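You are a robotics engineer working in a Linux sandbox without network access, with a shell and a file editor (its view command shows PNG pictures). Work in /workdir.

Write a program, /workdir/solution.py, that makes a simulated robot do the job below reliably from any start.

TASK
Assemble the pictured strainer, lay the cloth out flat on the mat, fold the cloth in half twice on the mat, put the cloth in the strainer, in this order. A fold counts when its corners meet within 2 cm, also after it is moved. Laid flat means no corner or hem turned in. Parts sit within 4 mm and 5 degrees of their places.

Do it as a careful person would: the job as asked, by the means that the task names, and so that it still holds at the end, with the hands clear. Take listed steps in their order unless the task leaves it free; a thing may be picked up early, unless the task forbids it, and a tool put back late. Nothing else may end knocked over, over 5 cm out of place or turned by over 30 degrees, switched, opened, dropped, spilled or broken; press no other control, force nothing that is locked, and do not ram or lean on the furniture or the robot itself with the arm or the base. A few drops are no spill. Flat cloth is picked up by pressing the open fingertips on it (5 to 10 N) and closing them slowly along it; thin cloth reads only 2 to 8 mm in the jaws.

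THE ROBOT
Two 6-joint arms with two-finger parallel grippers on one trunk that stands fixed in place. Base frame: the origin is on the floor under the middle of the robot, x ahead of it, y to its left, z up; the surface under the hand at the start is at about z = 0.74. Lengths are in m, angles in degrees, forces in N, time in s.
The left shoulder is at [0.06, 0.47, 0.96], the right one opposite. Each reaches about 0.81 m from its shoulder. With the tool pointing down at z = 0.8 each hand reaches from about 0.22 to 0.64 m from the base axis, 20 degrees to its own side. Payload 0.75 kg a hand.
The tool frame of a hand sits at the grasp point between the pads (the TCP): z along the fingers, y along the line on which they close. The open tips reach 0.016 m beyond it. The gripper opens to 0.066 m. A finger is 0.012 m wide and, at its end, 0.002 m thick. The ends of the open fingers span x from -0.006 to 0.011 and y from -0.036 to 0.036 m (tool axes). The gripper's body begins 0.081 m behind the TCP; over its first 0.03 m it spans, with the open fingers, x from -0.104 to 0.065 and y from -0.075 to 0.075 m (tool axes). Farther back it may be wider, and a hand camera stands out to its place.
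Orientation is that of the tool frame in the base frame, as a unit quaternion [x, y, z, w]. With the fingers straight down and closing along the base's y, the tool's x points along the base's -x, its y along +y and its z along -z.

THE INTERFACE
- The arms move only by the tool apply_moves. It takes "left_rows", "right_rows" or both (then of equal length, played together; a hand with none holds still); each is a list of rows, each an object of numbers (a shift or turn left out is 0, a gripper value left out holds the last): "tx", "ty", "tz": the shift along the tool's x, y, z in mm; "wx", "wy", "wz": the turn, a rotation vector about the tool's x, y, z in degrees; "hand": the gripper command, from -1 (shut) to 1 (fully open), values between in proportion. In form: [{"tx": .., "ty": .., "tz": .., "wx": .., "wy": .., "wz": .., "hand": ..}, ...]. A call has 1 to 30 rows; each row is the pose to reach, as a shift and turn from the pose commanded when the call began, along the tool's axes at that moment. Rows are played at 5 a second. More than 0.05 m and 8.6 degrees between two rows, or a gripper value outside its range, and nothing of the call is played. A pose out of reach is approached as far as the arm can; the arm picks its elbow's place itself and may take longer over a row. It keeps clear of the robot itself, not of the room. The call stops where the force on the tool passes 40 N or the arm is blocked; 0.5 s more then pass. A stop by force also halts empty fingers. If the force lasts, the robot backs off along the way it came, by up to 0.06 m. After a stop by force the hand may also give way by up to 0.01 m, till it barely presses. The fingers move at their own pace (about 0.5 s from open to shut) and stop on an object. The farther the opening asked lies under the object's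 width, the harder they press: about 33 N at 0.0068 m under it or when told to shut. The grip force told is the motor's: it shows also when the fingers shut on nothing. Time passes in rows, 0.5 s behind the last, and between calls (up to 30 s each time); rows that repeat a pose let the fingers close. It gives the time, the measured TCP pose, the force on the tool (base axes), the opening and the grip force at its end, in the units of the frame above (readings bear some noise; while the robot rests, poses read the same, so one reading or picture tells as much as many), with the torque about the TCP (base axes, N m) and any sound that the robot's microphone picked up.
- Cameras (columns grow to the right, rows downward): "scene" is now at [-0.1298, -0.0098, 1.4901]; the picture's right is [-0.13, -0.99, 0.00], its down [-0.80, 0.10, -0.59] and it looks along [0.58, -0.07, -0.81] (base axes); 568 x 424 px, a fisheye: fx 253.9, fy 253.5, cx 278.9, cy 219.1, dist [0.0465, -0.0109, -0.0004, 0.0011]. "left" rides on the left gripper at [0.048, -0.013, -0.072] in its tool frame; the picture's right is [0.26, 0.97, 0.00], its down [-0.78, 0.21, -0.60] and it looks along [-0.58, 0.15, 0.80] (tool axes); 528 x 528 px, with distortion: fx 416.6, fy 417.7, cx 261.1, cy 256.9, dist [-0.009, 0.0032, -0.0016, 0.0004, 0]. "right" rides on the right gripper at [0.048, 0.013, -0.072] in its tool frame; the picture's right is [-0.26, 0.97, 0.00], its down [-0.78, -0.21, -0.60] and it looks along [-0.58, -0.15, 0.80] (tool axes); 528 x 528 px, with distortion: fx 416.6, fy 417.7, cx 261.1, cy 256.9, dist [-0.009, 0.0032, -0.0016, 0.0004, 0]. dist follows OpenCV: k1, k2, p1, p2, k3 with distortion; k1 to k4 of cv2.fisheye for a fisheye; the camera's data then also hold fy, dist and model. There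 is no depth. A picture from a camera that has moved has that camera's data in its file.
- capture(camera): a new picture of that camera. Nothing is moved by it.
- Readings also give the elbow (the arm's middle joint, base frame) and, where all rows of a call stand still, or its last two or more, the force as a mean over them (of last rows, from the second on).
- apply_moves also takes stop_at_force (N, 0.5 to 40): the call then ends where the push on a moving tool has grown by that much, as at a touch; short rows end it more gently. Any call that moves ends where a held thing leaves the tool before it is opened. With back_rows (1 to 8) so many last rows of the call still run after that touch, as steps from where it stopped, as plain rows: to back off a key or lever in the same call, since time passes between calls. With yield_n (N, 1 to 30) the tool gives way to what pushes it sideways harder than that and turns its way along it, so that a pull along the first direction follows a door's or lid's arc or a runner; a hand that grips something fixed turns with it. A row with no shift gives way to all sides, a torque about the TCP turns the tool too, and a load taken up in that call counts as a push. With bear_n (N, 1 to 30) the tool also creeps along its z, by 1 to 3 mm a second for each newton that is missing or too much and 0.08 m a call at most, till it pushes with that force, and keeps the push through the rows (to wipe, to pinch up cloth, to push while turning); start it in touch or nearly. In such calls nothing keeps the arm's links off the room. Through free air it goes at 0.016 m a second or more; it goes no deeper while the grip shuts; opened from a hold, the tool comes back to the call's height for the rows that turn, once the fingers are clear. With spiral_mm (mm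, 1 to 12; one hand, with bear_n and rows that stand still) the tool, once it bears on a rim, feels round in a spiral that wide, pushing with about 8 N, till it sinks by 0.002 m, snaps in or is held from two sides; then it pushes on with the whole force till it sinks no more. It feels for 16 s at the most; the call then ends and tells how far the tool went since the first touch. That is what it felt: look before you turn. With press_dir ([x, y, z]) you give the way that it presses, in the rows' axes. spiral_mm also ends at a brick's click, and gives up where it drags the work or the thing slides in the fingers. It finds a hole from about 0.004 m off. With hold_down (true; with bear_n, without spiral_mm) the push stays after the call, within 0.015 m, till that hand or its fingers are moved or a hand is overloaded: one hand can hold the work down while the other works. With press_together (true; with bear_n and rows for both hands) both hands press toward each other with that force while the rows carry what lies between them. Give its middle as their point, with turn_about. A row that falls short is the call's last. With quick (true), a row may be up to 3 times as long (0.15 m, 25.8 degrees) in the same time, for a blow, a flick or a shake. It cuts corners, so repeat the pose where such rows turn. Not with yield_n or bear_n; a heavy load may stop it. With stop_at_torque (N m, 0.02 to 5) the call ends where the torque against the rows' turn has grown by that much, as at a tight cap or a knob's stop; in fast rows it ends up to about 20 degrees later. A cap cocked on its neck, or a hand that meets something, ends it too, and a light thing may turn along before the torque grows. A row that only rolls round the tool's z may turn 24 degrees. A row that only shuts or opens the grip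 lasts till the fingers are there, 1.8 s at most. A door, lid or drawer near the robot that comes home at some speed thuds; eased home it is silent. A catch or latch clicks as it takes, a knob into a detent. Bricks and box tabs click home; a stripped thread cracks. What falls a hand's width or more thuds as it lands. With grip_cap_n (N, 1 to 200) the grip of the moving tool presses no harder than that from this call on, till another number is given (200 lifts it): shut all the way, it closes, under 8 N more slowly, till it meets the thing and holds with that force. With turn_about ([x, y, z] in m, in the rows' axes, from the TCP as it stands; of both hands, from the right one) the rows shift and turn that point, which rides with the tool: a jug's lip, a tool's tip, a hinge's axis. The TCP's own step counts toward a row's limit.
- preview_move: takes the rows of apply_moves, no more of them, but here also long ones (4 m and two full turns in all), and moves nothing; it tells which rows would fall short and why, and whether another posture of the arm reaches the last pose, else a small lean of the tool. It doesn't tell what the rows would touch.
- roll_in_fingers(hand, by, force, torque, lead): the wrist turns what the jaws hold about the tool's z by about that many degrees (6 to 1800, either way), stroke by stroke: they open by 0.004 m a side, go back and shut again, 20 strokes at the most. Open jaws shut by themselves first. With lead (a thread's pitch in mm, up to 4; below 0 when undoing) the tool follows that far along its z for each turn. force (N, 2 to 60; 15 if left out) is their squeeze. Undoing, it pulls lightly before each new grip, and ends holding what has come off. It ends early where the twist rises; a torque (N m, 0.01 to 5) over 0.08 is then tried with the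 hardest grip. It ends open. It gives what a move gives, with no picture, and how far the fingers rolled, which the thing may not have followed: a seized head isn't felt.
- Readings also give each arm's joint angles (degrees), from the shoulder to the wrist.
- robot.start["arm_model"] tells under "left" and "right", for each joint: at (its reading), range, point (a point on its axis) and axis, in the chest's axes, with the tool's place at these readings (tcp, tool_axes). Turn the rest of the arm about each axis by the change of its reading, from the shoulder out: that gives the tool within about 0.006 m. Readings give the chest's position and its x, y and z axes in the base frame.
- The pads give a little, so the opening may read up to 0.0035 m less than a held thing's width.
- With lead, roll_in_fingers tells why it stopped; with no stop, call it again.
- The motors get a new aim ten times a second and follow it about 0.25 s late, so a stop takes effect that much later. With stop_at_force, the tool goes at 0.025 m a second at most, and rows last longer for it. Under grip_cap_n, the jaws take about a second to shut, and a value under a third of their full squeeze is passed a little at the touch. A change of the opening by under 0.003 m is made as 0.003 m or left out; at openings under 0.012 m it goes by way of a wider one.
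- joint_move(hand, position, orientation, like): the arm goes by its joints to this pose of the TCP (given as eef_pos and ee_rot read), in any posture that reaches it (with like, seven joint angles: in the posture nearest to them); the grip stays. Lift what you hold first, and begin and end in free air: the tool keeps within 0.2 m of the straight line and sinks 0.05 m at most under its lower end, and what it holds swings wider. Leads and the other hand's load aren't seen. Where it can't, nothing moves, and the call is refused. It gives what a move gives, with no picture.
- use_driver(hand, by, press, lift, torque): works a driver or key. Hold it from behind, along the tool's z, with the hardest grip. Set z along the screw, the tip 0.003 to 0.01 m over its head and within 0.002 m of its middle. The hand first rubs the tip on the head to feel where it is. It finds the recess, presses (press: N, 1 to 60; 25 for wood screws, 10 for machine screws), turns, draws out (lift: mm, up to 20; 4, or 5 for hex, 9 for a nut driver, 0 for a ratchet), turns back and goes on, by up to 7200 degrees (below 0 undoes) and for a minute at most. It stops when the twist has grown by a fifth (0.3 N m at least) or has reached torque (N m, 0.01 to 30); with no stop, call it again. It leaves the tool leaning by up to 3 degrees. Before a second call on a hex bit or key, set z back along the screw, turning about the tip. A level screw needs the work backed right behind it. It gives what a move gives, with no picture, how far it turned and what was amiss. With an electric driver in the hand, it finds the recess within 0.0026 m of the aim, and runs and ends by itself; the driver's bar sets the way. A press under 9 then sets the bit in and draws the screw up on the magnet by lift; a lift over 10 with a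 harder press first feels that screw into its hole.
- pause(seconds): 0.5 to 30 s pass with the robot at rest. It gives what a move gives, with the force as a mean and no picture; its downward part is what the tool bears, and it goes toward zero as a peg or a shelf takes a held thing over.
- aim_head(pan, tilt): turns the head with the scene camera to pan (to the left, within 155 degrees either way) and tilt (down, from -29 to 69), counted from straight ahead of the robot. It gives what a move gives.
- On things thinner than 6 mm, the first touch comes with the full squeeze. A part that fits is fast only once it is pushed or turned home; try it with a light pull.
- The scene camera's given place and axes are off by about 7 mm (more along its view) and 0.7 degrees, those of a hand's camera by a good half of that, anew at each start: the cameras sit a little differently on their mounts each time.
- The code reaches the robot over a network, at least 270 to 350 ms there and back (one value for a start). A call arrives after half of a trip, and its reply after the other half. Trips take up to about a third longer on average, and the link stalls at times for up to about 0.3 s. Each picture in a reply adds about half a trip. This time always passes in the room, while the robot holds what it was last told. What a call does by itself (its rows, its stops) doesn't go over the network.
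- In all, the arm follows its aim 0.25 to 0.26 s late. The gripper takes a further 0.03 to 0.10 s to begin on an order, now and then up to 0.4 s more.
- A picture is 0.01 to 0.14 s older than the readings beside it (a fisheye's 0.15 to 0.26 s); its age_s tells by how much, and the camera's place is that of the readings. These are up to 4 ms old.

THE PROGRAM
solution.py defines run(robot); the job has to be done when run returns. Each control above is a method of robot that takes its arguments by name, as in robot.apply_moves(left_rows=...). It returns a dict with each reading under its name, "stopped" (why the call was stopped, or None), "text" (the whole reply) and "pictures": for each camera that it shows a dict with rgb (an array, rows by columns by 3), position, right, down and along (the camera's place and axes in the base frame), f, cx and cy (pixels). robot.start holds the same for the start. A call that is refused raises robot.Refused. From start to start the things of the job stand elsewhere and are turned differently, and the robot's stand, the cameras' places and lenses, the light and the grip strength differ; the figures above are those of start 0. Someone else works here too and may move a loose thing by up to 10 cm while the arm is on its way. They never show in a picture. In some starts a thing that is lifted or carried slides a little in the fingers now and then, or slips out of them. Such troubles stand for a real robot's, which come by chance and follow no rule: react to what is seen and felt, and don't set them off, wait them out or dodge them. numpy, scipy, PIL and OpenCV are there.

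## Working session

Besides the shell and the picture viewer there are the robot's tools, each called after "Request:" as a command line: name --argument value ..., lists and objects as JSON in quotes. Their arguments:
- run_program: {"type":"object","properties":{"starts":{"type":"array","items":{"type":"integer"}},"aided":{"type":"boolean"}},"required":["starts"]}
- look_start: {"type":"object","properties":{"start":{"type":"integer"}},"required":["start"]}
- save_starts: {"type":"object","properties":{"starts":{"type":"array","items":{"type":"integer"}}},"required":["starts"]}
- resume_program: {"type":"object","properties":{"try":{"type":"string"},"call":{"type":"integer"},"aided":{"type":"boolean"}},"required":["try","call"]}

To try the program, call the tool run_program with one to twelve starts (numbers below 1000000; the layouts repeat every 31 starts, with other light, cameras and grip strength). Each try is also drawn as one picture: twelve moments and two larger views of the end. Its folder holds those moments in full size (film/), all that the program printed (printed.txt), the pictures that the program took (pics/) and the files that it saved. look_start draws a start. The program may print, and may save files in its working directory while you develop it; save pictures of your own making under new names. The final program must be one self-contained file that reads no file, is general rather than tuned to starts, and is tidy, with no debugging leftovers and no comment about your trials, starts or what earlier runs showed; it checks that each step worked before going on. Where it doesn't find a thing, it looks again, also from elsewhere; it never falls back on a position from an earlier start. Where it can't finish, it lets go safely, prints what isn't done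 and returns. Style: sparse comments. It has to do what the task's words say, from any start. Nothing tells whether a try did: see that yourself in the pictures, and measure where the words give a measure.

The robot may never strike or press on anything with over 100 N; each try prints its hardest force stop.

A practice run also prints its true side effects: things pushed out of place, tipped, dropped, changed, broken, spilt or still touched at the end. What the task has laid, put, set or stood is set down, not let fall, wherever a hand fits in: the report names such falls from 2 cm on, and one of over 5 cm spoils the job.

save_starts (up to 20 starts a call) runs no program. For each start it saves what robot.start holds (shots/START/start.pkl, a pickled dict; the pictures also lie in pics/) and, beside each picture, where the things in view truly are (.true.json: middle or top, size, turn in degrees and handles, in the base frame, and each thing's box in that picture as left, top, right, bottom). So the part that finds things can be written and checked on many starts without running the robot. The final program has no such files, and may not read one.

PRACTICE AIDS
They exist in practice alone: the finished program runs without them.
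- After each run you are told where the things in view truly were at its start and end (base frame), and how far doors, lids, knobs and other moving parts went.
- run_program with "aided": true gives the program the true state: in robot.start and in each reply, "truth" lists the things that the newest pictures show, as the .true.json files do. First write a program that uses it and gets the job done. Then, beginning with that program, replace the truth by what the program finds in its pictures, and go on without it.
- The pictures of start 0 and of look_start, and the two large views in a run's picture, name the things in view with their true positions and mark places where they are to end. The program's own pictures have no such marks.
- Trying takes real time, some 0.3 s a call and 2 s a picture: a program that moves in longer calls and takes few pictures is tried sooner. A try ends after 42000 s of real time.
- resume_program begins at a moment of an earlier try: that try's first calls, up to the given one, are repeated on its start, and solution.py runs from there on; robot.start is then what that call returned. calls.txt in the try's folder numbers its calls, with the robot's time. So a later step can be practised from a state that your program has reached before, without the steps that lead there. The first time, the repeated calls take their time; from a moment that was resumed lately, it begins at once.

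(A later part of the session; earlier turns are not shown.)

```bash
cd /workdir && wc -l src/*.py exp/e7.py && cat src/75_steps.py
```

```text
   219 src/10_core.py
   143 src/15_shapes.py
   369 src/20_arm.py
   135 src/30_calibration.py
   132 src/40_parts.py
   345 src/50_assembly.py
   164 src/60_cloth_vision.py
   257 src/70_cloth.py
   301 src/75_steps.py
   208 src/85_dbg.py
    73 exp/e7.py
  2346 total


# ---------------------------------------------------------------- spreading, folding and stowing the cloth

VARIANT = dict(hem=0, hem_release=2, drag=0.04, opening=0.04, release=2, two=0, two_opening=0.05, two_press=8, two_release=2, bias=0.008)  # DBG
RELEASES = [dict(opening=0.05), dict(opening=0.024, sweep=0.035), dict(opening=0.016, sweep=0.028, lift=0.005), dict(opening=0.06, still=True), dict(opening=0.016, sweep=0.035, lift=-0.003), dict(opening=0.016, sweep=0.028, lift=0.005), dict(opening=0.04)]  # DBG
# Where the fingertips meet, along the hem and inward from a corner, and their opening (mm).
STYLES = [(14, 11, 32), (14, 16, 40)]


def landing(end, way, length, drag):
    """A way for the fingertips that lays hanging cloth down so that it trails behind them."""
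    s = np.linspace(0, 1, 8)[:, None]
    return list(end - way * (length + drag) * (1 - s) + UP * length * (1 - 0.25 * s - 0.75 * s ** 2.5))


def part(routes, first, end=None):
    return {arm: route[first:end] for arm, route in routes.items()}


class Laundry(Handling):
    def __init__(self, rig, mat, sieve):
        super().__init__(rig, mat, sieve)
        # The flat cloth's place: on the mat, and as far as it allows in both arms' reach.
        self.place = self.middle + [-0.02, np.clip(-0.4 * self.middle[1], -0.02, 0.01), 0]

    def on_mat(self, points, margin=0.0):
        return square_distance(self.mat, points).max() < MAT_HALF - margin

    def lay(self, routes, way, style):
        """Follow the routes down to the mat and let go there."""
        if not self.carry(routes, step=0.018, lean=np.cross(-way, UP) * {2: 30, 4: 30, 5: 42, 6: 42}.get(style, 0)):
            return False
        dbg_cloth('laid', self, DBG.get('pairs')); dbg([(arm.name, int(norm(upright(arm.tool())[0])), mm(tips(arm.tool()) - routes[arm][-1])) for arm in routes], dbg_widths(self))  # DBG
        options = dict(RELEASES[style])
        self.release(way * (not options.pop('still', False)), **options)
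        return True

    # ------------------------------------------------------------ spreading

    def take_corner(self, sight, skip):
        """Pinch a corner of the outline, with the left hand if it gets there. Returns the arm that holds it."""
        corners = sight.corners[skip:] + sight.corners[:skip]
        for arm, corner in itertools.product(self.rig.arms, corners):
            pinches = {arm: Pinch(corner.place + corner.inward * 0.015, heading(corner.inward) + 90, 0.042, slack=45)}
            cost, poses = self.choose(pinches)
            if cost < 8:
                dbg('CORNER', arm.name, corner.place, corner.doubt, 'off', dbg_off(self, corner.place), cost)  # DBG
                return arm if self.pinch(pinches, poses, tries=2) else None
        raise Failed('no corner of the cloth is in reach')

    def hang(self, arm, point, roll):
        """Lift the held cloth clear of the table and bring it to point, with the wrist at that angle."""
        T = arm.tool(arm.goal)
        here, inward = tips(T), unit(at(point - tips(T), 0))
        swing = arm.bearing(point) + roll - arm.bearing(here) - wrap(heading(-upright(T)[1][:, 0]) - arm.bearing(here))
        self.rig.park(self.rig.other(arm))
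        return self.carry({arm: [here + inward * 0.03 + UP * 0.11, at(here + inward * 0.11, 1.09), point]}, {arm: np.array([0, 0.6, 1]) * swing})

    def second_pinches(self, sight, held):
        """Costs and pinches for the right hand: on a corner next to the held one, or on a hem by the farthest."""
        farthest = norm(sight.outline - held).max()
        for corner in sight.corners:
            distance = norm(corner.place - held)
            if distance > max(farthest - 0.015, SIDE):
                for hem in sight.legs(corner):
                    length = min(norm(hem - corner.place), 0.11)
                    spot = corner.place + unit(hem - corner.place) * max(length - 0.02, 0.02)
                    inward = sight.inward(spot, 0.015)
                    yield (corner.doubt + abs(corner.angle - 90) / 30 + 3 - 30 * length,
                           Pinch(spot + inward * 0.011, heading(inward), 0.032, slack=30, creep=0.006))
            elif distance > 0.19:
                yield 2 * corner.doubt - 1, self.corner_pinch(corner, unit(held - corner.place))[0]

    def trail(self):
        """The left hand draws the hanging cloth down along the mat. Returns the right hand's pinch on it."""
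        rig, start = self.rig, np.array([0.42, min(self.middle[1], -0.01), 1.13])
        end = at(start + [0, 0.36, 0], MAT_TOP + 0.02)
        for roll, limit in ((-30, 4), (60, 5), (15, np.inf)):
            if not self.hang(rig.left, start, roll):
                return None
            rig.rest(1)
            if not self.carry({rig.left: [start + [0, 0.02, -0.04], end]}, step=0.02):
                return None
            sight = self.look(end - [0.02, 0.26, 0], 0.17)
            dbg_cloth('kite', self)  # DBG
            for cost, pinch in sorted(self.second_pinches(sight, end), key=lambda option: option[0]) if sight.found else []:
                dbg('tip', cost, pinch.spot[:2], 'off', dbg_off(self, pinch.spot), norm(pinch.spot - end))  # DBG
                poses = cost < limit and self.choose({rig.right: pinch})[1]
                if poses:
                    return {rig.right: pinch}, poses
                if cost > limit:
                    break
        return None

    def open_out(self, sight, skip):
        """Hang the cloth from a corner, take it with the other hand as well, and lay it out."""
        rig, arm = self.rig, self.take_corner(sight, skip)
        if arm is rig.right:
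            if self.hang(arm, np.array([0.36, self.middle[1] - 0.06, 1.1]), 0):
                self.carry({arm: [at([0.34, 0.13], MAT_TOP + 0.02)]}, step=0.02)
            return False
        second = arm and self.trail()
        if not second or not self.pinch(*second, tries=2):
            return False
        points = self.held_at()
        width = norm(points[rig.left] - points[rig.right]) - 0.01
        return self.through({arm: p + UP * 0.05 for arm, p in points.items()}) and self.lay_out(self.stretch(width), 0.02)

    def line(self, middle, width):
        return {arm: middle + [0, arm.side * width / 2, 0] for arm in self.rig.arms}

    def through(self, *stages, step=0.025):
        return self.carry({arm: [stage[arm] for stage in stages] for arm in stages[0]}, step=step)

    def stretch(self, width):
        """Part the hands over the mat till the cloth holds them back; returns how far apart they may be, or None if it is lost."""
        rig, high = self.rig, at([0.48, self.place[1] + 0.015], 1.01)
        for wanted in np.arange(width, 0.4, 0.02):
            if not self.through(self.line(high, wanted), step=0.025):
                return None
            width = tips(rig.left.tool())[1] - tips(rig.right.tool())[1]
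            dbg('stretching', wanted, width, dbg_widths(self))  # DBG
            if width < wanted - 0.014:
                break
        dbg('stretched', 0.0, width, dbg_widths(self)); dbg_cloth('taut', self)  # DBG
        return width - 0.005

    def laying_path(self, width, gathered):
        length = min(SIDE - gathered, SIDE ** 2 / (width + 0.025))
        aside = max(0, self.middle[1] - 0.145 + width / 2 - self.place[1])
        return landing(self.place + [gathered - SIDE / 2, aside, 0.008], toward(180), length, VARIANT['drag'])

    def lay_out(self, width, gathered):
        """Lay the cloth that hangs between the hands down toward the robot."""
        if width is None:
            return False
        path = [self.line(p, width) for p in self.laying_path(width, gathered)]
        if not self.through({arm: p + UP * 0.03 for arm, p in path[0].items()}):
            return False
        self.rig.rest(0.8)
        dbg_cloth('curtain', self); dbg(dbg_widths(self))  # DBG
        return self.lay({arm: [stage[arm] for stage in path] for arm in self.rig.arms}, toward(180), VARIANT['hem_release'])

    @staticmethod
    def corner_pinch(corner, along, straight=False):
        """A pinch across that hem of the corner which runs most nearly along the given way; also the hem's direction."""
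        inset, depth, opening = np.array(STYLES[VARIANT['hem']]) / 1000
        side = np.sign(np.cross(along, corner.inward)[2]) or 1
        hem = along if straight else spin(-45 * side) @ corner.inward
        inward = spin(90 * side) @ hem
        return Pinch(corner.place + hem * inset + inward * depth, heading(inward), opening, slack=45, creep=0.006), hem

    def pair_job(self, sight, a, b):
        """Pinches at the corners a (left hand) and b, and the way from there to the mat."""
        rig, along, straight = self.rig, unit(b.place - a.place), sight.off_hem(a, b) < 0.04
        inset, depth, opening = np.array(STYLES[VARIANT['hem']]) / 1000
        (left, left_hem), (right, right_hem) = self.corner_pinch(a, along, straight), self.corner_pinch(b, -along, straight)
        pinches, middle, apart = {rig.left: left, rig.right: right}, (left.spot + right.spot) / 2, left.spot - right.spot
        swing, width = wrap(90 - heading(apart)), np.clip(norm(b.place - a.place), 0.262, 0.272) - 2 * inset + 0.003
        path = self.laying_path(width, depth + opening / 2)
        inward = unit(sight.points.mean(0) - middle)
        lifts = [middle + inward * 0.01 + UP * 0.04, at(middle + inward * 0.04, 0.87), at(middle * 0.6 + path[0] * 0.4, 0.96),
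                 at(middle * 0.3 + path[0] * 0.7, 1.02)]
        shares = np.array([0, 0, 0.5] + [1] * (len(path) + 1))
        slack = max(min(norm(apart), width) - 0.017, 0.15)
        widths = [norm(apart) - 0.004] + [slack] * 3 + [width] * len(path)
        routes = {arm: [p + spin(swing * s) @ unit(apart) * arm.side * w / 2 for p, s, w in zip(lifts + path, shares, widths)] for arm in rig.arms}
        turns = {arm: (swing + wrap(heading(-apart) - heading(hem))) * shares for arm, hem in zip(rig.arms, (left_hem, -right_hem))}
        cost, poses = self.choose(pinches, routes, turns)
        same_side = (spin(swing) @ inward)[0] > 0
        return cost + abs(swing) / 60 + 8 * same_side * sight.area, pinches, poses, routes, turns, width if straight else None, slack

    def lay_by_corners(self, sight, pairs):
        """Lift the cloth by two corners and lay it on the mat."""
        best = np.inf,
        for doubt, a, b in pairs:
            for pair in ((a, b), (b, a)):
                if doubt + 1 < best[0] and pair[0].place[1] > pair[1].place[1] - 0.08:
                    job = self.pair_job(sight, *pair)
                    dbg('hem', doubt, job[0], [dbg_off(self, c.place) for c in pair], [dbg_ids(self, c.place)[0] for c in pair], job[5] is not None)  # DBG
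                    best = min(best, (doubt + job[0] / 3,) + job[1:], key=lambda b: b[0])
        if best[0] == np.inf:
            raise Failed('no two corners of the cloth are in reach')
        _, pinches, poses, routes, turns, width, slack = best
        if not (self.pinch(pinches, poses) and self.carry(part(routes, 0, 1)) and self.carry(part(routes, 1, 4), part(turns, 1, 4))):
            return False
        _, depth, opening = np.array(STYLES[VARIANT['hem']]) / 1000
        return self.lay_out(width or self.stretch(slack + 0.01), depth + opening / 2)

    def lies_flat(self, sight):
        if sight.area < 0.93:
            return False
        corners, sides, stray = sight.rectangle()
        dbg('flat?', sight.area, mm(sides[:3]), mm(sides[3:]), stray, [dbg_off(self, p) for p in corners], corners.mean(0) - self.place, heading(corners[3] + corners[2] - corners[0] - corners[1]))  # DBG
        return sides.min() > 0.256 and stray < 0.012 and self.on_mat(corners, -0.008)

    def spread(self, sight=None):
        """Lay the cloth flat on the mat; returns the sight of it."""
        pair_tries = misses = 0
        for _ in range(14):
            sight = sight or self.find()
            DBG['pairs'] = None; dbg_cloth('STATE', self); dbg_time()  # DBG
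            if self.lies_flat(sight) and False or dbg_flat(self):
                return sight
            pairs = [pair for pair in sight.pairs() if pair[0] < (9 if sight.area > 0.7 else 7)][:3]
            by_pair = pairs and sight.area > 0.33 and abs(sight.middle[1]) < 0.25 and pair_tries < (6 if sight.area > 0.7 else 2)
            try:
                if by_pair:
                    pair_tries += 1
                    DBG['hems'] += 1; VARIANT.update(hem=DBG['hems'] // 2 % 2); dbg('HEM', VARIANT['hem'], VARIANT['hem_release'])  # DBG
                    done = self.lay_by_corners(sight, pairs)
                else:
                    pair_tries = 0
                    done = self.open_out(sight, misses % 3)
                    misses = 0 if done else misses + 1
            except Failed as trouble:
                dbg('TROUBLE', trouble)  # DBG
                pair_tries, done = 6 if by_pair else 0, False
            dbg('STEP', 'hem' if by_pair else 'corner', done, dbg_widths(self))  # DBG
            if self.rig.holding:
                self.put_down()
            sight = self.find(self.place if done else sight.middle)
        raise Failed('the cloth could not be laid flat')

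    # ------------------------------------------------------------ folding

    def hang_job(self, pinches, length, tail, way, swing=0.0, drag=0.04):
        """Cost, poses, routes and turns for lifting cloth that then hangs by length, and laying it along way from tail on."""
        middle = np.mean([pinch.spot for pinch in pinches.values()], 0)
        path = landing(tail + way * length + UP * 0.009, way, length - 0.004, drag)
        top = path[0][2] + (0.015 if tail[2] < MAT_TOP + 0.01 else 0.05)
        lifts = [middle + UP * 0.04, *np.linspace(at(middle, top), at(path[0], top), 4)]
        shares = np.array([0, 0, 1 / 3, 2 / 3] + [1] * (len(path) + 1))
        routes = {arm: [p + spin(swing * s) @ (pinch.spot - middle) for p, s in zip(lifts + path, shares)] for arm, pinch in pinches.items()}
        turns = dict.fromkeys(pinches, swing * shares)
        cost, poses = self.choose(pinches, routes, turns)
        return cost + abs(swing) / 90, pinches, poses, routes, turns, way

    def fold_jobs(self, ends, insets, place, way, bias=0.0, arms=None, **pinch):
        """The ways of lifting the cloth along the line between the ends, so that both halves hang, and laying it down.
        The half that lands on top is pushed out by the bend, and so is taken shorter by the bias."""
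        along = unit(ends[1] - ends[0])
        spots = [ends[0] + along * insets[0], ends[1] - along * insets[1]][:1 + (insets[1] > 0)]
        for arms in itertools.permutations(arms or self.rig.arms, len(spots)):
            if len(spots) == 1 or (spots[0] - spots[1])[1] * arms[0].side > -0.04:
                swing = wrap(heading(way) + 90 - heading(along), 180)
                for swing in [swing] + [swing - 180 * np.sign(swing)] * bool(abs(swing) > 60):
                    pinches = {arm: Pinch(spot - spin(-swing) @ way * bias, heading(along) + 90, **pinch) for arm, spot in zip(arms, spots)}
                    offset = spin(swing) @ (np.mean(spots, 0) - np.mean(ends, 0))
                    yield self.hang_job(pinches, SIDE / 2 - pinch['opening'] / 2, place + offset - way * SIDE / 4, way, swing)

    def fold(self, jobs, release, least=FIRM):
        cost, pinches, poses, routes, turns, way = min(jobs, key=lambda job: job[0], default=[np.inf] * 6)
        if cost == np.inf:
            raise Failed('the hands do not reach across the cloth')
        dbg('fold plan', cost, [(arm.name, p.spot[:2], int(turns[arm][-1])) for arm, p in pinches.items()], heading(way))  # DBG
        crease = np.mean([p.spot for p in pinches.values()], 0); DBG['pairs'] = dbg_pairs(self, crease, list(pinches.values())[0].closing)  # DBG
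        if not self.pinch(pinches, poses, least):
            return False
        dbg_cloth('gathered', self, DBG['pairs']); [self.rig.look(arm) for arm in pinches]  # DBG
        if not self.carry(part(routes, 0, 2), step=0.018):
            return False
        if not self.carry(part(routes, 2, 5), part(turns, 2, 5), step=0.018):
            return False
        self.rig.rest(0.8)
        dbg_cloth('lifted', self, DBG['pairs']); dbg(dbg_widths(self), [tips(arm.tool()) for arm in pinches]); self.rig.look()  # DBG
        return self.lay(part(routes, 5), way, release)

    def fold_once(self, sight):
        quad = sight.rectangle()[0]
        middles = (quad + np.roll(quad, -1, 0)) / 2
        y = self.middle[1]
        self.folded = at([0.39 if VARIANT['two'] else 0.43, y + np.clip(-y, -0.025, 0.025)], MAT_TOP)
        self.way = self.first_way = toward(180)
        return self.fold(self.fold_jobs(middles[[3, 1]], (0.025, 0.025), self.folded, self.way, opening=VARIANT['opening']), VARIANT['release'])

    def fold_again(self, sight):
        quad = sight.quad()
        middles = sorted((quad + np.roll(quad, -1, 0)) / 2, key=lambda p: norm(p - quad.mean(0)))[:2]
        ends = sorted(middles, key=lambda p: p @ self.way)
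        self.folded = at([0.39 if VARIANT['two'] else 0.42, max(-0.03, self.middle[1] - 0.095)], MAT_TOP)
        options = dict(opening=VARIANT['two_opening'], press=VARIANT['two_press'])
        jobs = [] if VARIANT['two'] else list(self.fold_jobs(ends, (0.018, 0.018), self.folded, toward(-90), VARIANT['bias'], **options))
        if min([np.inf] + [job[0] for job in jobs]) == np.inf:
            jobs = [job for arm in self.rig.arms for job in self.fold_jobs(
                ends, (norm(ends[1] - ends[0]) / 2, 0), self.folded, toward(90 * arm.side), VARIANT['bias'], [arm], **options)]
        self.way = min(jobs, key=lambda job: job[0])[-1]
        return self.fold(jobs, VARIANT['two_release'], 0.003)

    # ------------------------------------------------------------ stowing

    def stow(self, sight, style, place):
        """Lay the folded cloth into the sieve."""
        arm, quad, way = self.rig.right, sight.quad(), self.way
        middle = quad.mean(0)
        closing = [way, self.first_way, unit(way - self.first_way), unit(way + self.first_way)][style]
        arm_way = closing * np.sign(closing @ [-1, -0.1, 0])
        pinch, length = Pinch(middle, heading(closing), 0.066, press=10), 0.036 if style < 2 else 0.06
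        dbg('stow', style, place)  # DBG
        return self.fold([self.hang_job({arm: pinch}, length, place - arm_way * length, arm_way, drag=0.001 - length)], 3, 0.005)
```

```bash
cd /workdir && cat exp/e7.py && cat src/85_dbg.py && cat build.py
```

```text
def clear_sieve(rig, mat):
    work = Assembly(rig, mat)
    for _ in range(2):
        t = truth('strain sieve')[0]
        sieve = pose(at(apply(mat, np.array(t['top']) - truth('mat')[0]['top']), TABLE), spin(wrap(t['yaw'], 90)))
        held = work.take_sieve(rig.left, sieve, 180)
        if held is not None:
            place = pose([0.37, 0.545, TABLE], sieve[:3, :3])
            rig.move(rig.left, *(T @ inverse(held) for T in (shifted(sieve, UP * 0.01), shifted(place, UP * 0.01), place)), step=0.03)
            work.let_go(rig.left, 0.026)
            return
        rig.look(rig.left)


def cloth_trials(robot, rig, mat, sieve, s, limit):
    work = Laundry(rig, mat, sieve)
    sight = None
    DBG.update(limit=limit, hems=s)

    def attempt(step, *a):
        if DBG['t'] > limit + 90:
            raise Overtime
        try:
            done = step(sight, *a)
        except Failed as e:
            dbg('TROUBLE', e); done = False
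        if rig.holding:
            work.put_down()
        return done

    def report(tag, done, radius):
        sight = work.find(work.folded, radius if done else 0.19)
        q, sides, stray = sight.rectangle()
        dbg_cloth(tag, work, DBG['pairs'] or []); dbg('shape', done, sight.area, np.round(sides * 1000), stray)
        return sight

    for t in range(6):
        k = s + 5 * t
        VARIANT.update(variant(k))
        dbg('VARIANT', s, t, VARIANT)
        sight = work.spread(sight)
        dbg_cloth('FLAT', work)
        done = attempt(work.fold_once)
        sight = report('FOLD1', done, 0.17)
        if done and sight.area < 0.62:
            done = attempt(work.fold_again)
            sight = report('FOLD2', done, 0.14)
            for j in range(2):
                if done and sight.area < 0.36:
                    done = attempt(work.stow, (k // 2 + j) % 4, work.folded)
                    sight = report('MOVED', done, 0.14)


def variant(k):
    return dict(two=int(k % 3 > 0), two_release=(2, 5, 6)[k % 3], bias=(0.008, 0.005, 0.005)[k % 3], two_opening=0.06)


def run(robot):
    rig, mat, sieve = restore(robot)
    try:
        rig.take(robot.aim_head(pan=0, tilt=45))
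        rig.park()
        clear_sieve(rig, mat)
        cloth_trials(robot, rig, mat, sieve, which(robot), LIMIT)
    except Overtime:
        dbg('OVERTIME')
    except Exception as e:
        dbg('FAILED', e, traceback.format_exc()); print('FAILED', e)


LIMIT = 330

# ---- debugging (development builds only)
import pickle, time, os, traceback, gc, ctypes
LIBC = ctypes.CDLL(None); LIBC.mallopt(-3, 131072); LIBC.mallopt(-1, 131072); LIBC.mallopt(-8, 1)
DBG = dict(hems=0, limit=1e9, calls=[], notes=[], t=0.0, truth={}, n=0, pics=0, file=None, draw=os.environ.get('DRAW'))
np.set_printoptions(suppress=True, precision=4, linewidth=200)


def dbg(*a):
    if DBG['file'] is None:
        DBG['file'] = open(os.environ.get('DBGLOG', 'dbg.txt'), 'w')
    print(f"[{DBG['n']} {DBG['t']:.0f}s p{DBG['pics']}]", *[np.round(x, 4) if isinstance(x, (float, np.ndarray)) else x for x in a], file=DBG['file'], flush=True)


def note(tag, **k):
    DBG['notes'].append((tag, DBG['n'], k))


def dbg_view(view):
    view.index = DBG['pics']
    note('view', index=view.index, T=view.T, arm=view.arm.name if view.arm else None, cloth=DBG['truth'].get('cloth'))


def dbg_play(rig, paths, forces, last):
    if rig.stopped:
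        dbg('STOPPED', rig.stopped)
    for arm in paths:
        if last:
            note('play', arm=arm.name, goal=arm.goal, q=arm.q, aim=arm.aim, way=arm.way, bias=arm.bias, n=len(paths[arm]), force=(forces or {}).get(arm), T=arm.tool(), G=arm.tool(arm.goal), width=arm.width)


def dbg_fit(pairs, T, seen, agree):
    if DBG['draw']:
        ims = {}
        for (shape, view), e in zip(pairs, seen):
            k = 3 if view.fisheye else 1.5
            if view not in ims:
                ims[view] = cv2.resize(np.ascontiguousarray(view.raw[..., ::-1]), None, fx=k, fy=k, interpolation=cv2.INTER_CUBIC)
            for pts, col in ((shape.outline(view, T)[1], (255, 0, 0)), (e[1], (0, 0, 255))):
                for u in pts:
                    cv2.circle(ims[view], tuple(int(x) for x in np.clip(((u + .5) * k - .5) * 8, -9999, 99999)), 9, col, -1, cv2.LINE_AA, 3)
        DBG['fits'] = DBG.get('fits', 0) + 1
        for view, im in ims.items():
            cv2.putText(im, f'{agree:.2f}', (5, 40), 0, 0.8, (0, 255, 255), 2)
            cv2.imwrite(f"{DBG['draw']}/fit_{DBG['fits']:03d}_{view.index:03d}.png", im)


def mm(d):
    return np.round(np.asarray(d) * ([1000] * 3 + [57.3] * 3)[:np.shape(d)[-1]], 1)


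def dbg_image(name, im):
    if DBG['draw']:
        cv2.imwrite(f"{DBG['draw']}/{name}_{DBG['pics']:03d}.png", im)


def truth(name):
    return DBG['truth'].get(name)


class Recorder:
    def __init__(s, robot):
        s.robot, s.start, s.Refused = robot, robot.start, robot.Refused
        s.keep(robot.start)

    def keep(s, r):
        DBG['t'] = r.get('time_s', DBG['t'])
        names = {t['name'] for t in r.get('truth') or []}
        for n in names:
            DBG['truth'][n] = [t for t in r['truth'] if t['name'] == n]

    def __getattr__(s, name):
        def call(**k):
            try:
                r = getattr(s.robot, name)(**k)
            except s.Refused as e:
                DBG['calls'].append((name, k, str(e))); dbg('REFUSED', name, e)
                raise
            if name == 'capture':
                gc.collect(); LIBC.malloc_trim(0)
            DBG['n'] += 1; DBG["pics"] += len(r.get("pictures", {})); s.keep(r)
            DBG['calls'].append((name, k, {a: (b if a != 'pictures' else {c: {x: y for x, y in p.items() if x != 'rgb'} for c, p in b.items()}) for a, b in r.items()}))
            if 'sound' in r['text'] or 'heard' in r['text']:
                dbg('SOUND', [l for l in r['text'].split('\n') if 'sound' in l or 'heard' in l])
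            return r
        return call


def recorded(fn):
    def run(robot):
        t0 = time.process_time()
        try:
            fn(Recorder(robot))
        except BaseException:
            dbg(traceback.format_exc())
            raise
        finally:
            dbg('cpu', time.process_time() - t0)
            if not os.environ.get('DBGLOG'):
                pickle.dump((robot.start, DBG['calls'], DBG['notes']), open('log.pkl', 'wb'))
    return run



def last_force(arm):
    return [c for c in DBG['calls'] if not isinstance(c[2], str)][-1][2].get(arm.name + '_ft_force')


def dbg_sight(s):
    note('sight', views=[v.index for v in s.views], centre=s.plan.points[s.plan.shape[0] // 2, s.plan.shape[1] // 2], cloth=DBG['truth'].get('cloth'))
    if DBG['draw']:
        ims = []
        for v in s.views:
            rgb, seen = s.plan.map(v, v.rgb)
            im = np.ascontiguousarray(np.uint8(np.clip(rgb * seen[..., None], 0, 255))[..., ::-1])
            c = np.round(s.plan.cell(s.outline)).astype(int)
            im[c[:, 0], c[:, 1]] = (255, 0, 0)
            ims.append(im[::-1, ::-1])
        cv2.imwrite(f"{DBG['draw']}/sight_{DBG['pics']:03d}.png", np.hstack(ims))


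SIGS = {0: (.275, .09, 1.066), 1: (.363, .208, 1.044), 2: (.418, .251, .985), 3: (.281, .069, 1.068), 4: (.328, .13, .984), 5: (.343, .087, 1.006), 6: (.333, .12, 1.039), 7: (.328, .132, 1.026), 8: (.275, .091, 1.062), 9: (.324, .144, 1.061), 10: (.336, .111, 1.033), 11: (.355, .221, 1.027), 12: (.374, .239, .985), 13: (.322, .146, 1.0), 14: (.321, .15, 1.04), 15: (.261, .126, 1.073)}


def which(robot):
    return min(SIGS, key=lambda s: norm(np.array(SIGS[s]) - robot.start['left_eef_pos']))


def true_corners(mat):
    c = np.array(truth('cloth')[0]['own_corners'])
    return apply(mat, c - truth('mat')[0]['top'])


def show(tag, mat):
    c = true_corners(mat)
    dbg(tag, 'open', truth('cloth')[0]['lies_open'], 'top', truth('cloth')[0]['top_z'], np.round((c - [0, mat[1, 3], MAT_TOP]) * 1000).astype(int).tolist(),
        'sides', np.round(norm(c - np.roll(c, -1, 0)) * 1000).astype(int))
    return c


def restore(robot):
    import zlib, base64
    states = pickle.loads(zlib.decompress(base64.b64decode(STATES)))
    st = states[min(states, key=lambda k: abs(k - robot.start['time_s']))] if robot.start['time_s'] else states[-1 - which(robot)]
    rig = Rig.__new__(Rig)
    rig.robot, rig.stopped, rig.holding = robot, None, []
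    rig.left, rig.right = rig.arms = Arm.__new__(Arm), Arm.__new__(Arm)
    rig.scene_error, rig.scene_balance = st['scene']
    for arm, name in zip(rig.arms, ('left', 'right')):
        arm.lens = (np.array([417., 417.]), np.array([261., 257.]))
        arm.__dict__.update(st['arms'][name])
    rig.rest(0.5)
    for arm in rig.arms:
        arm.goal, arm.lost = arm.q, True
    DBG['truth'] = {**st['truth'], **DBG['truth']}
    dbg('restored', st['start'])
    note('cal', mat=st['mat'], cams={a.name: (a.balance, a.fingers) for a in rig.arms} | {'scene': (rig.scene_balance, None)}, true_mat=np.array(truth('mat')[0]['top']))
    return rig, st['mat'], st['sieve']



def dbg_cloth(tag, work, pairs=None):
    if not truth('cloth'):
        return
    c = true_corners(work.mat)
    DBG['corners'] = c
    if pairs is None:
        return show(tag, work.mat)
    dbg(tag, 'open', truth('cloth')[0]['lies_open'], 'gaps', [(mm(c[a] - c[b]).round().astype(int).tolist(), int(round((c[a, 2] - MAT_TOP) * 1000))) for a, b in pairs],
        'most', int(1000 * norm(c[:, None] - c[None]).max()), mm(c - [0, work.mat[1, 3], MAT_TOP]).round().astype(int).tolist())


def dbg_ids(work, p, count=1):
    return np.argsort(norm(true_corners(work.mat)[:, :2] - p[:2]))[:count].tolist() if truth('cloth') else [0] * count


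def dbg_off(work, p):
    return int(1000 * norm(true_corners(work.mat)[:, :2] - p[:2]).min()) if truth('cloth') else -1


def dbg_widths(work):
    return [round(arm.width * 1000, 1) for arm in work.rig.arms]


class Overtime(Exception):
    pass


def dbg_time():
    if DBG['t'] > DBG['limit']:
        raise Overtime


def dbg_pairs(work, crease, closing):
    """Each corner on one side of the crease with the corner nearest to its mirror image."""
    if not truth('cloth'):
        return []
    c, n = true_corners(work.mat), toward(closing)
    side = (c - crease) @ n
    order = np.argsort(side)
    mirror = c - 2 * side[:, None] * n
    a, b = order[:2]; p, q = order[2:]
    return [(a, p), (b, q)] if norm(mirror[a] - c[p]) + norm(mirror[b] - c[q]) < norm(mirror[a] - c[q]) + norm(mirror[b] - c[p]) else [(a, q), (b, p)]


def dbg_flat(work):
    c = true_corners(work.mat)
    return truth('cloth')[0]['lies_open'] >= 0.94 and norm(c - np.roll(c, -1, 0)).min() > 0.252 and min(norm(c[0] - c[2]), norm(c[1] - c[3])) > 0.355
"""build.py MAIN [final | RUN:CALL...]: concatenates src/ with the given main into solution.py; starts embed stored calibrations"""
import sys,glob,re,pickle,zlib,base64
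main=sys.argv[1]; final=sys.argv[2:]==['final']
parts=[f for f in sorted(glob.glob('/workdir/src/[0-8]*.py')) if not(final and 'dbg' in f)]+main.split('+')
s=''.join(open(f).read() for f in parts)
if final: s=''.join(l for l in s.splitlines(True) if not l.rstrip().endswith('# DBG')); s=re.sub(r'\n{4,}','\n\n\n',s).rstrip()+'\n'
else:
    states={}
    for spec in sys.argv[2:]:
        if spec=='fresh':
            for g in glob.glob('/workdir/state/*.pkl'):
                st=pickle.load(open(g,'rb'))[1]; states[-1-st['start']]=dict(st,truth={'mat':st['truth']['mat']})
            continue
        run,call=spec.split(':'); t=[float(l.split()[1]) for l in open(f'/workdir/runs/{run}/calls.txt') if l.split()[0]==call][0]
        states[t]=pickle.load(open(f"/workdir/state/{re.search(r'start([0-9]+)',run)[1]}.pkl",'rb'))[1]
    s+='\n\nrun = recorded(run)\nSTATES = '+repr(base64.b64encode(zlib.compress(pickle.dumps(states))).decode())+'\n'
open('/workdir/solution.py','w').write(s); compile(s,'solution.py','exec')
```

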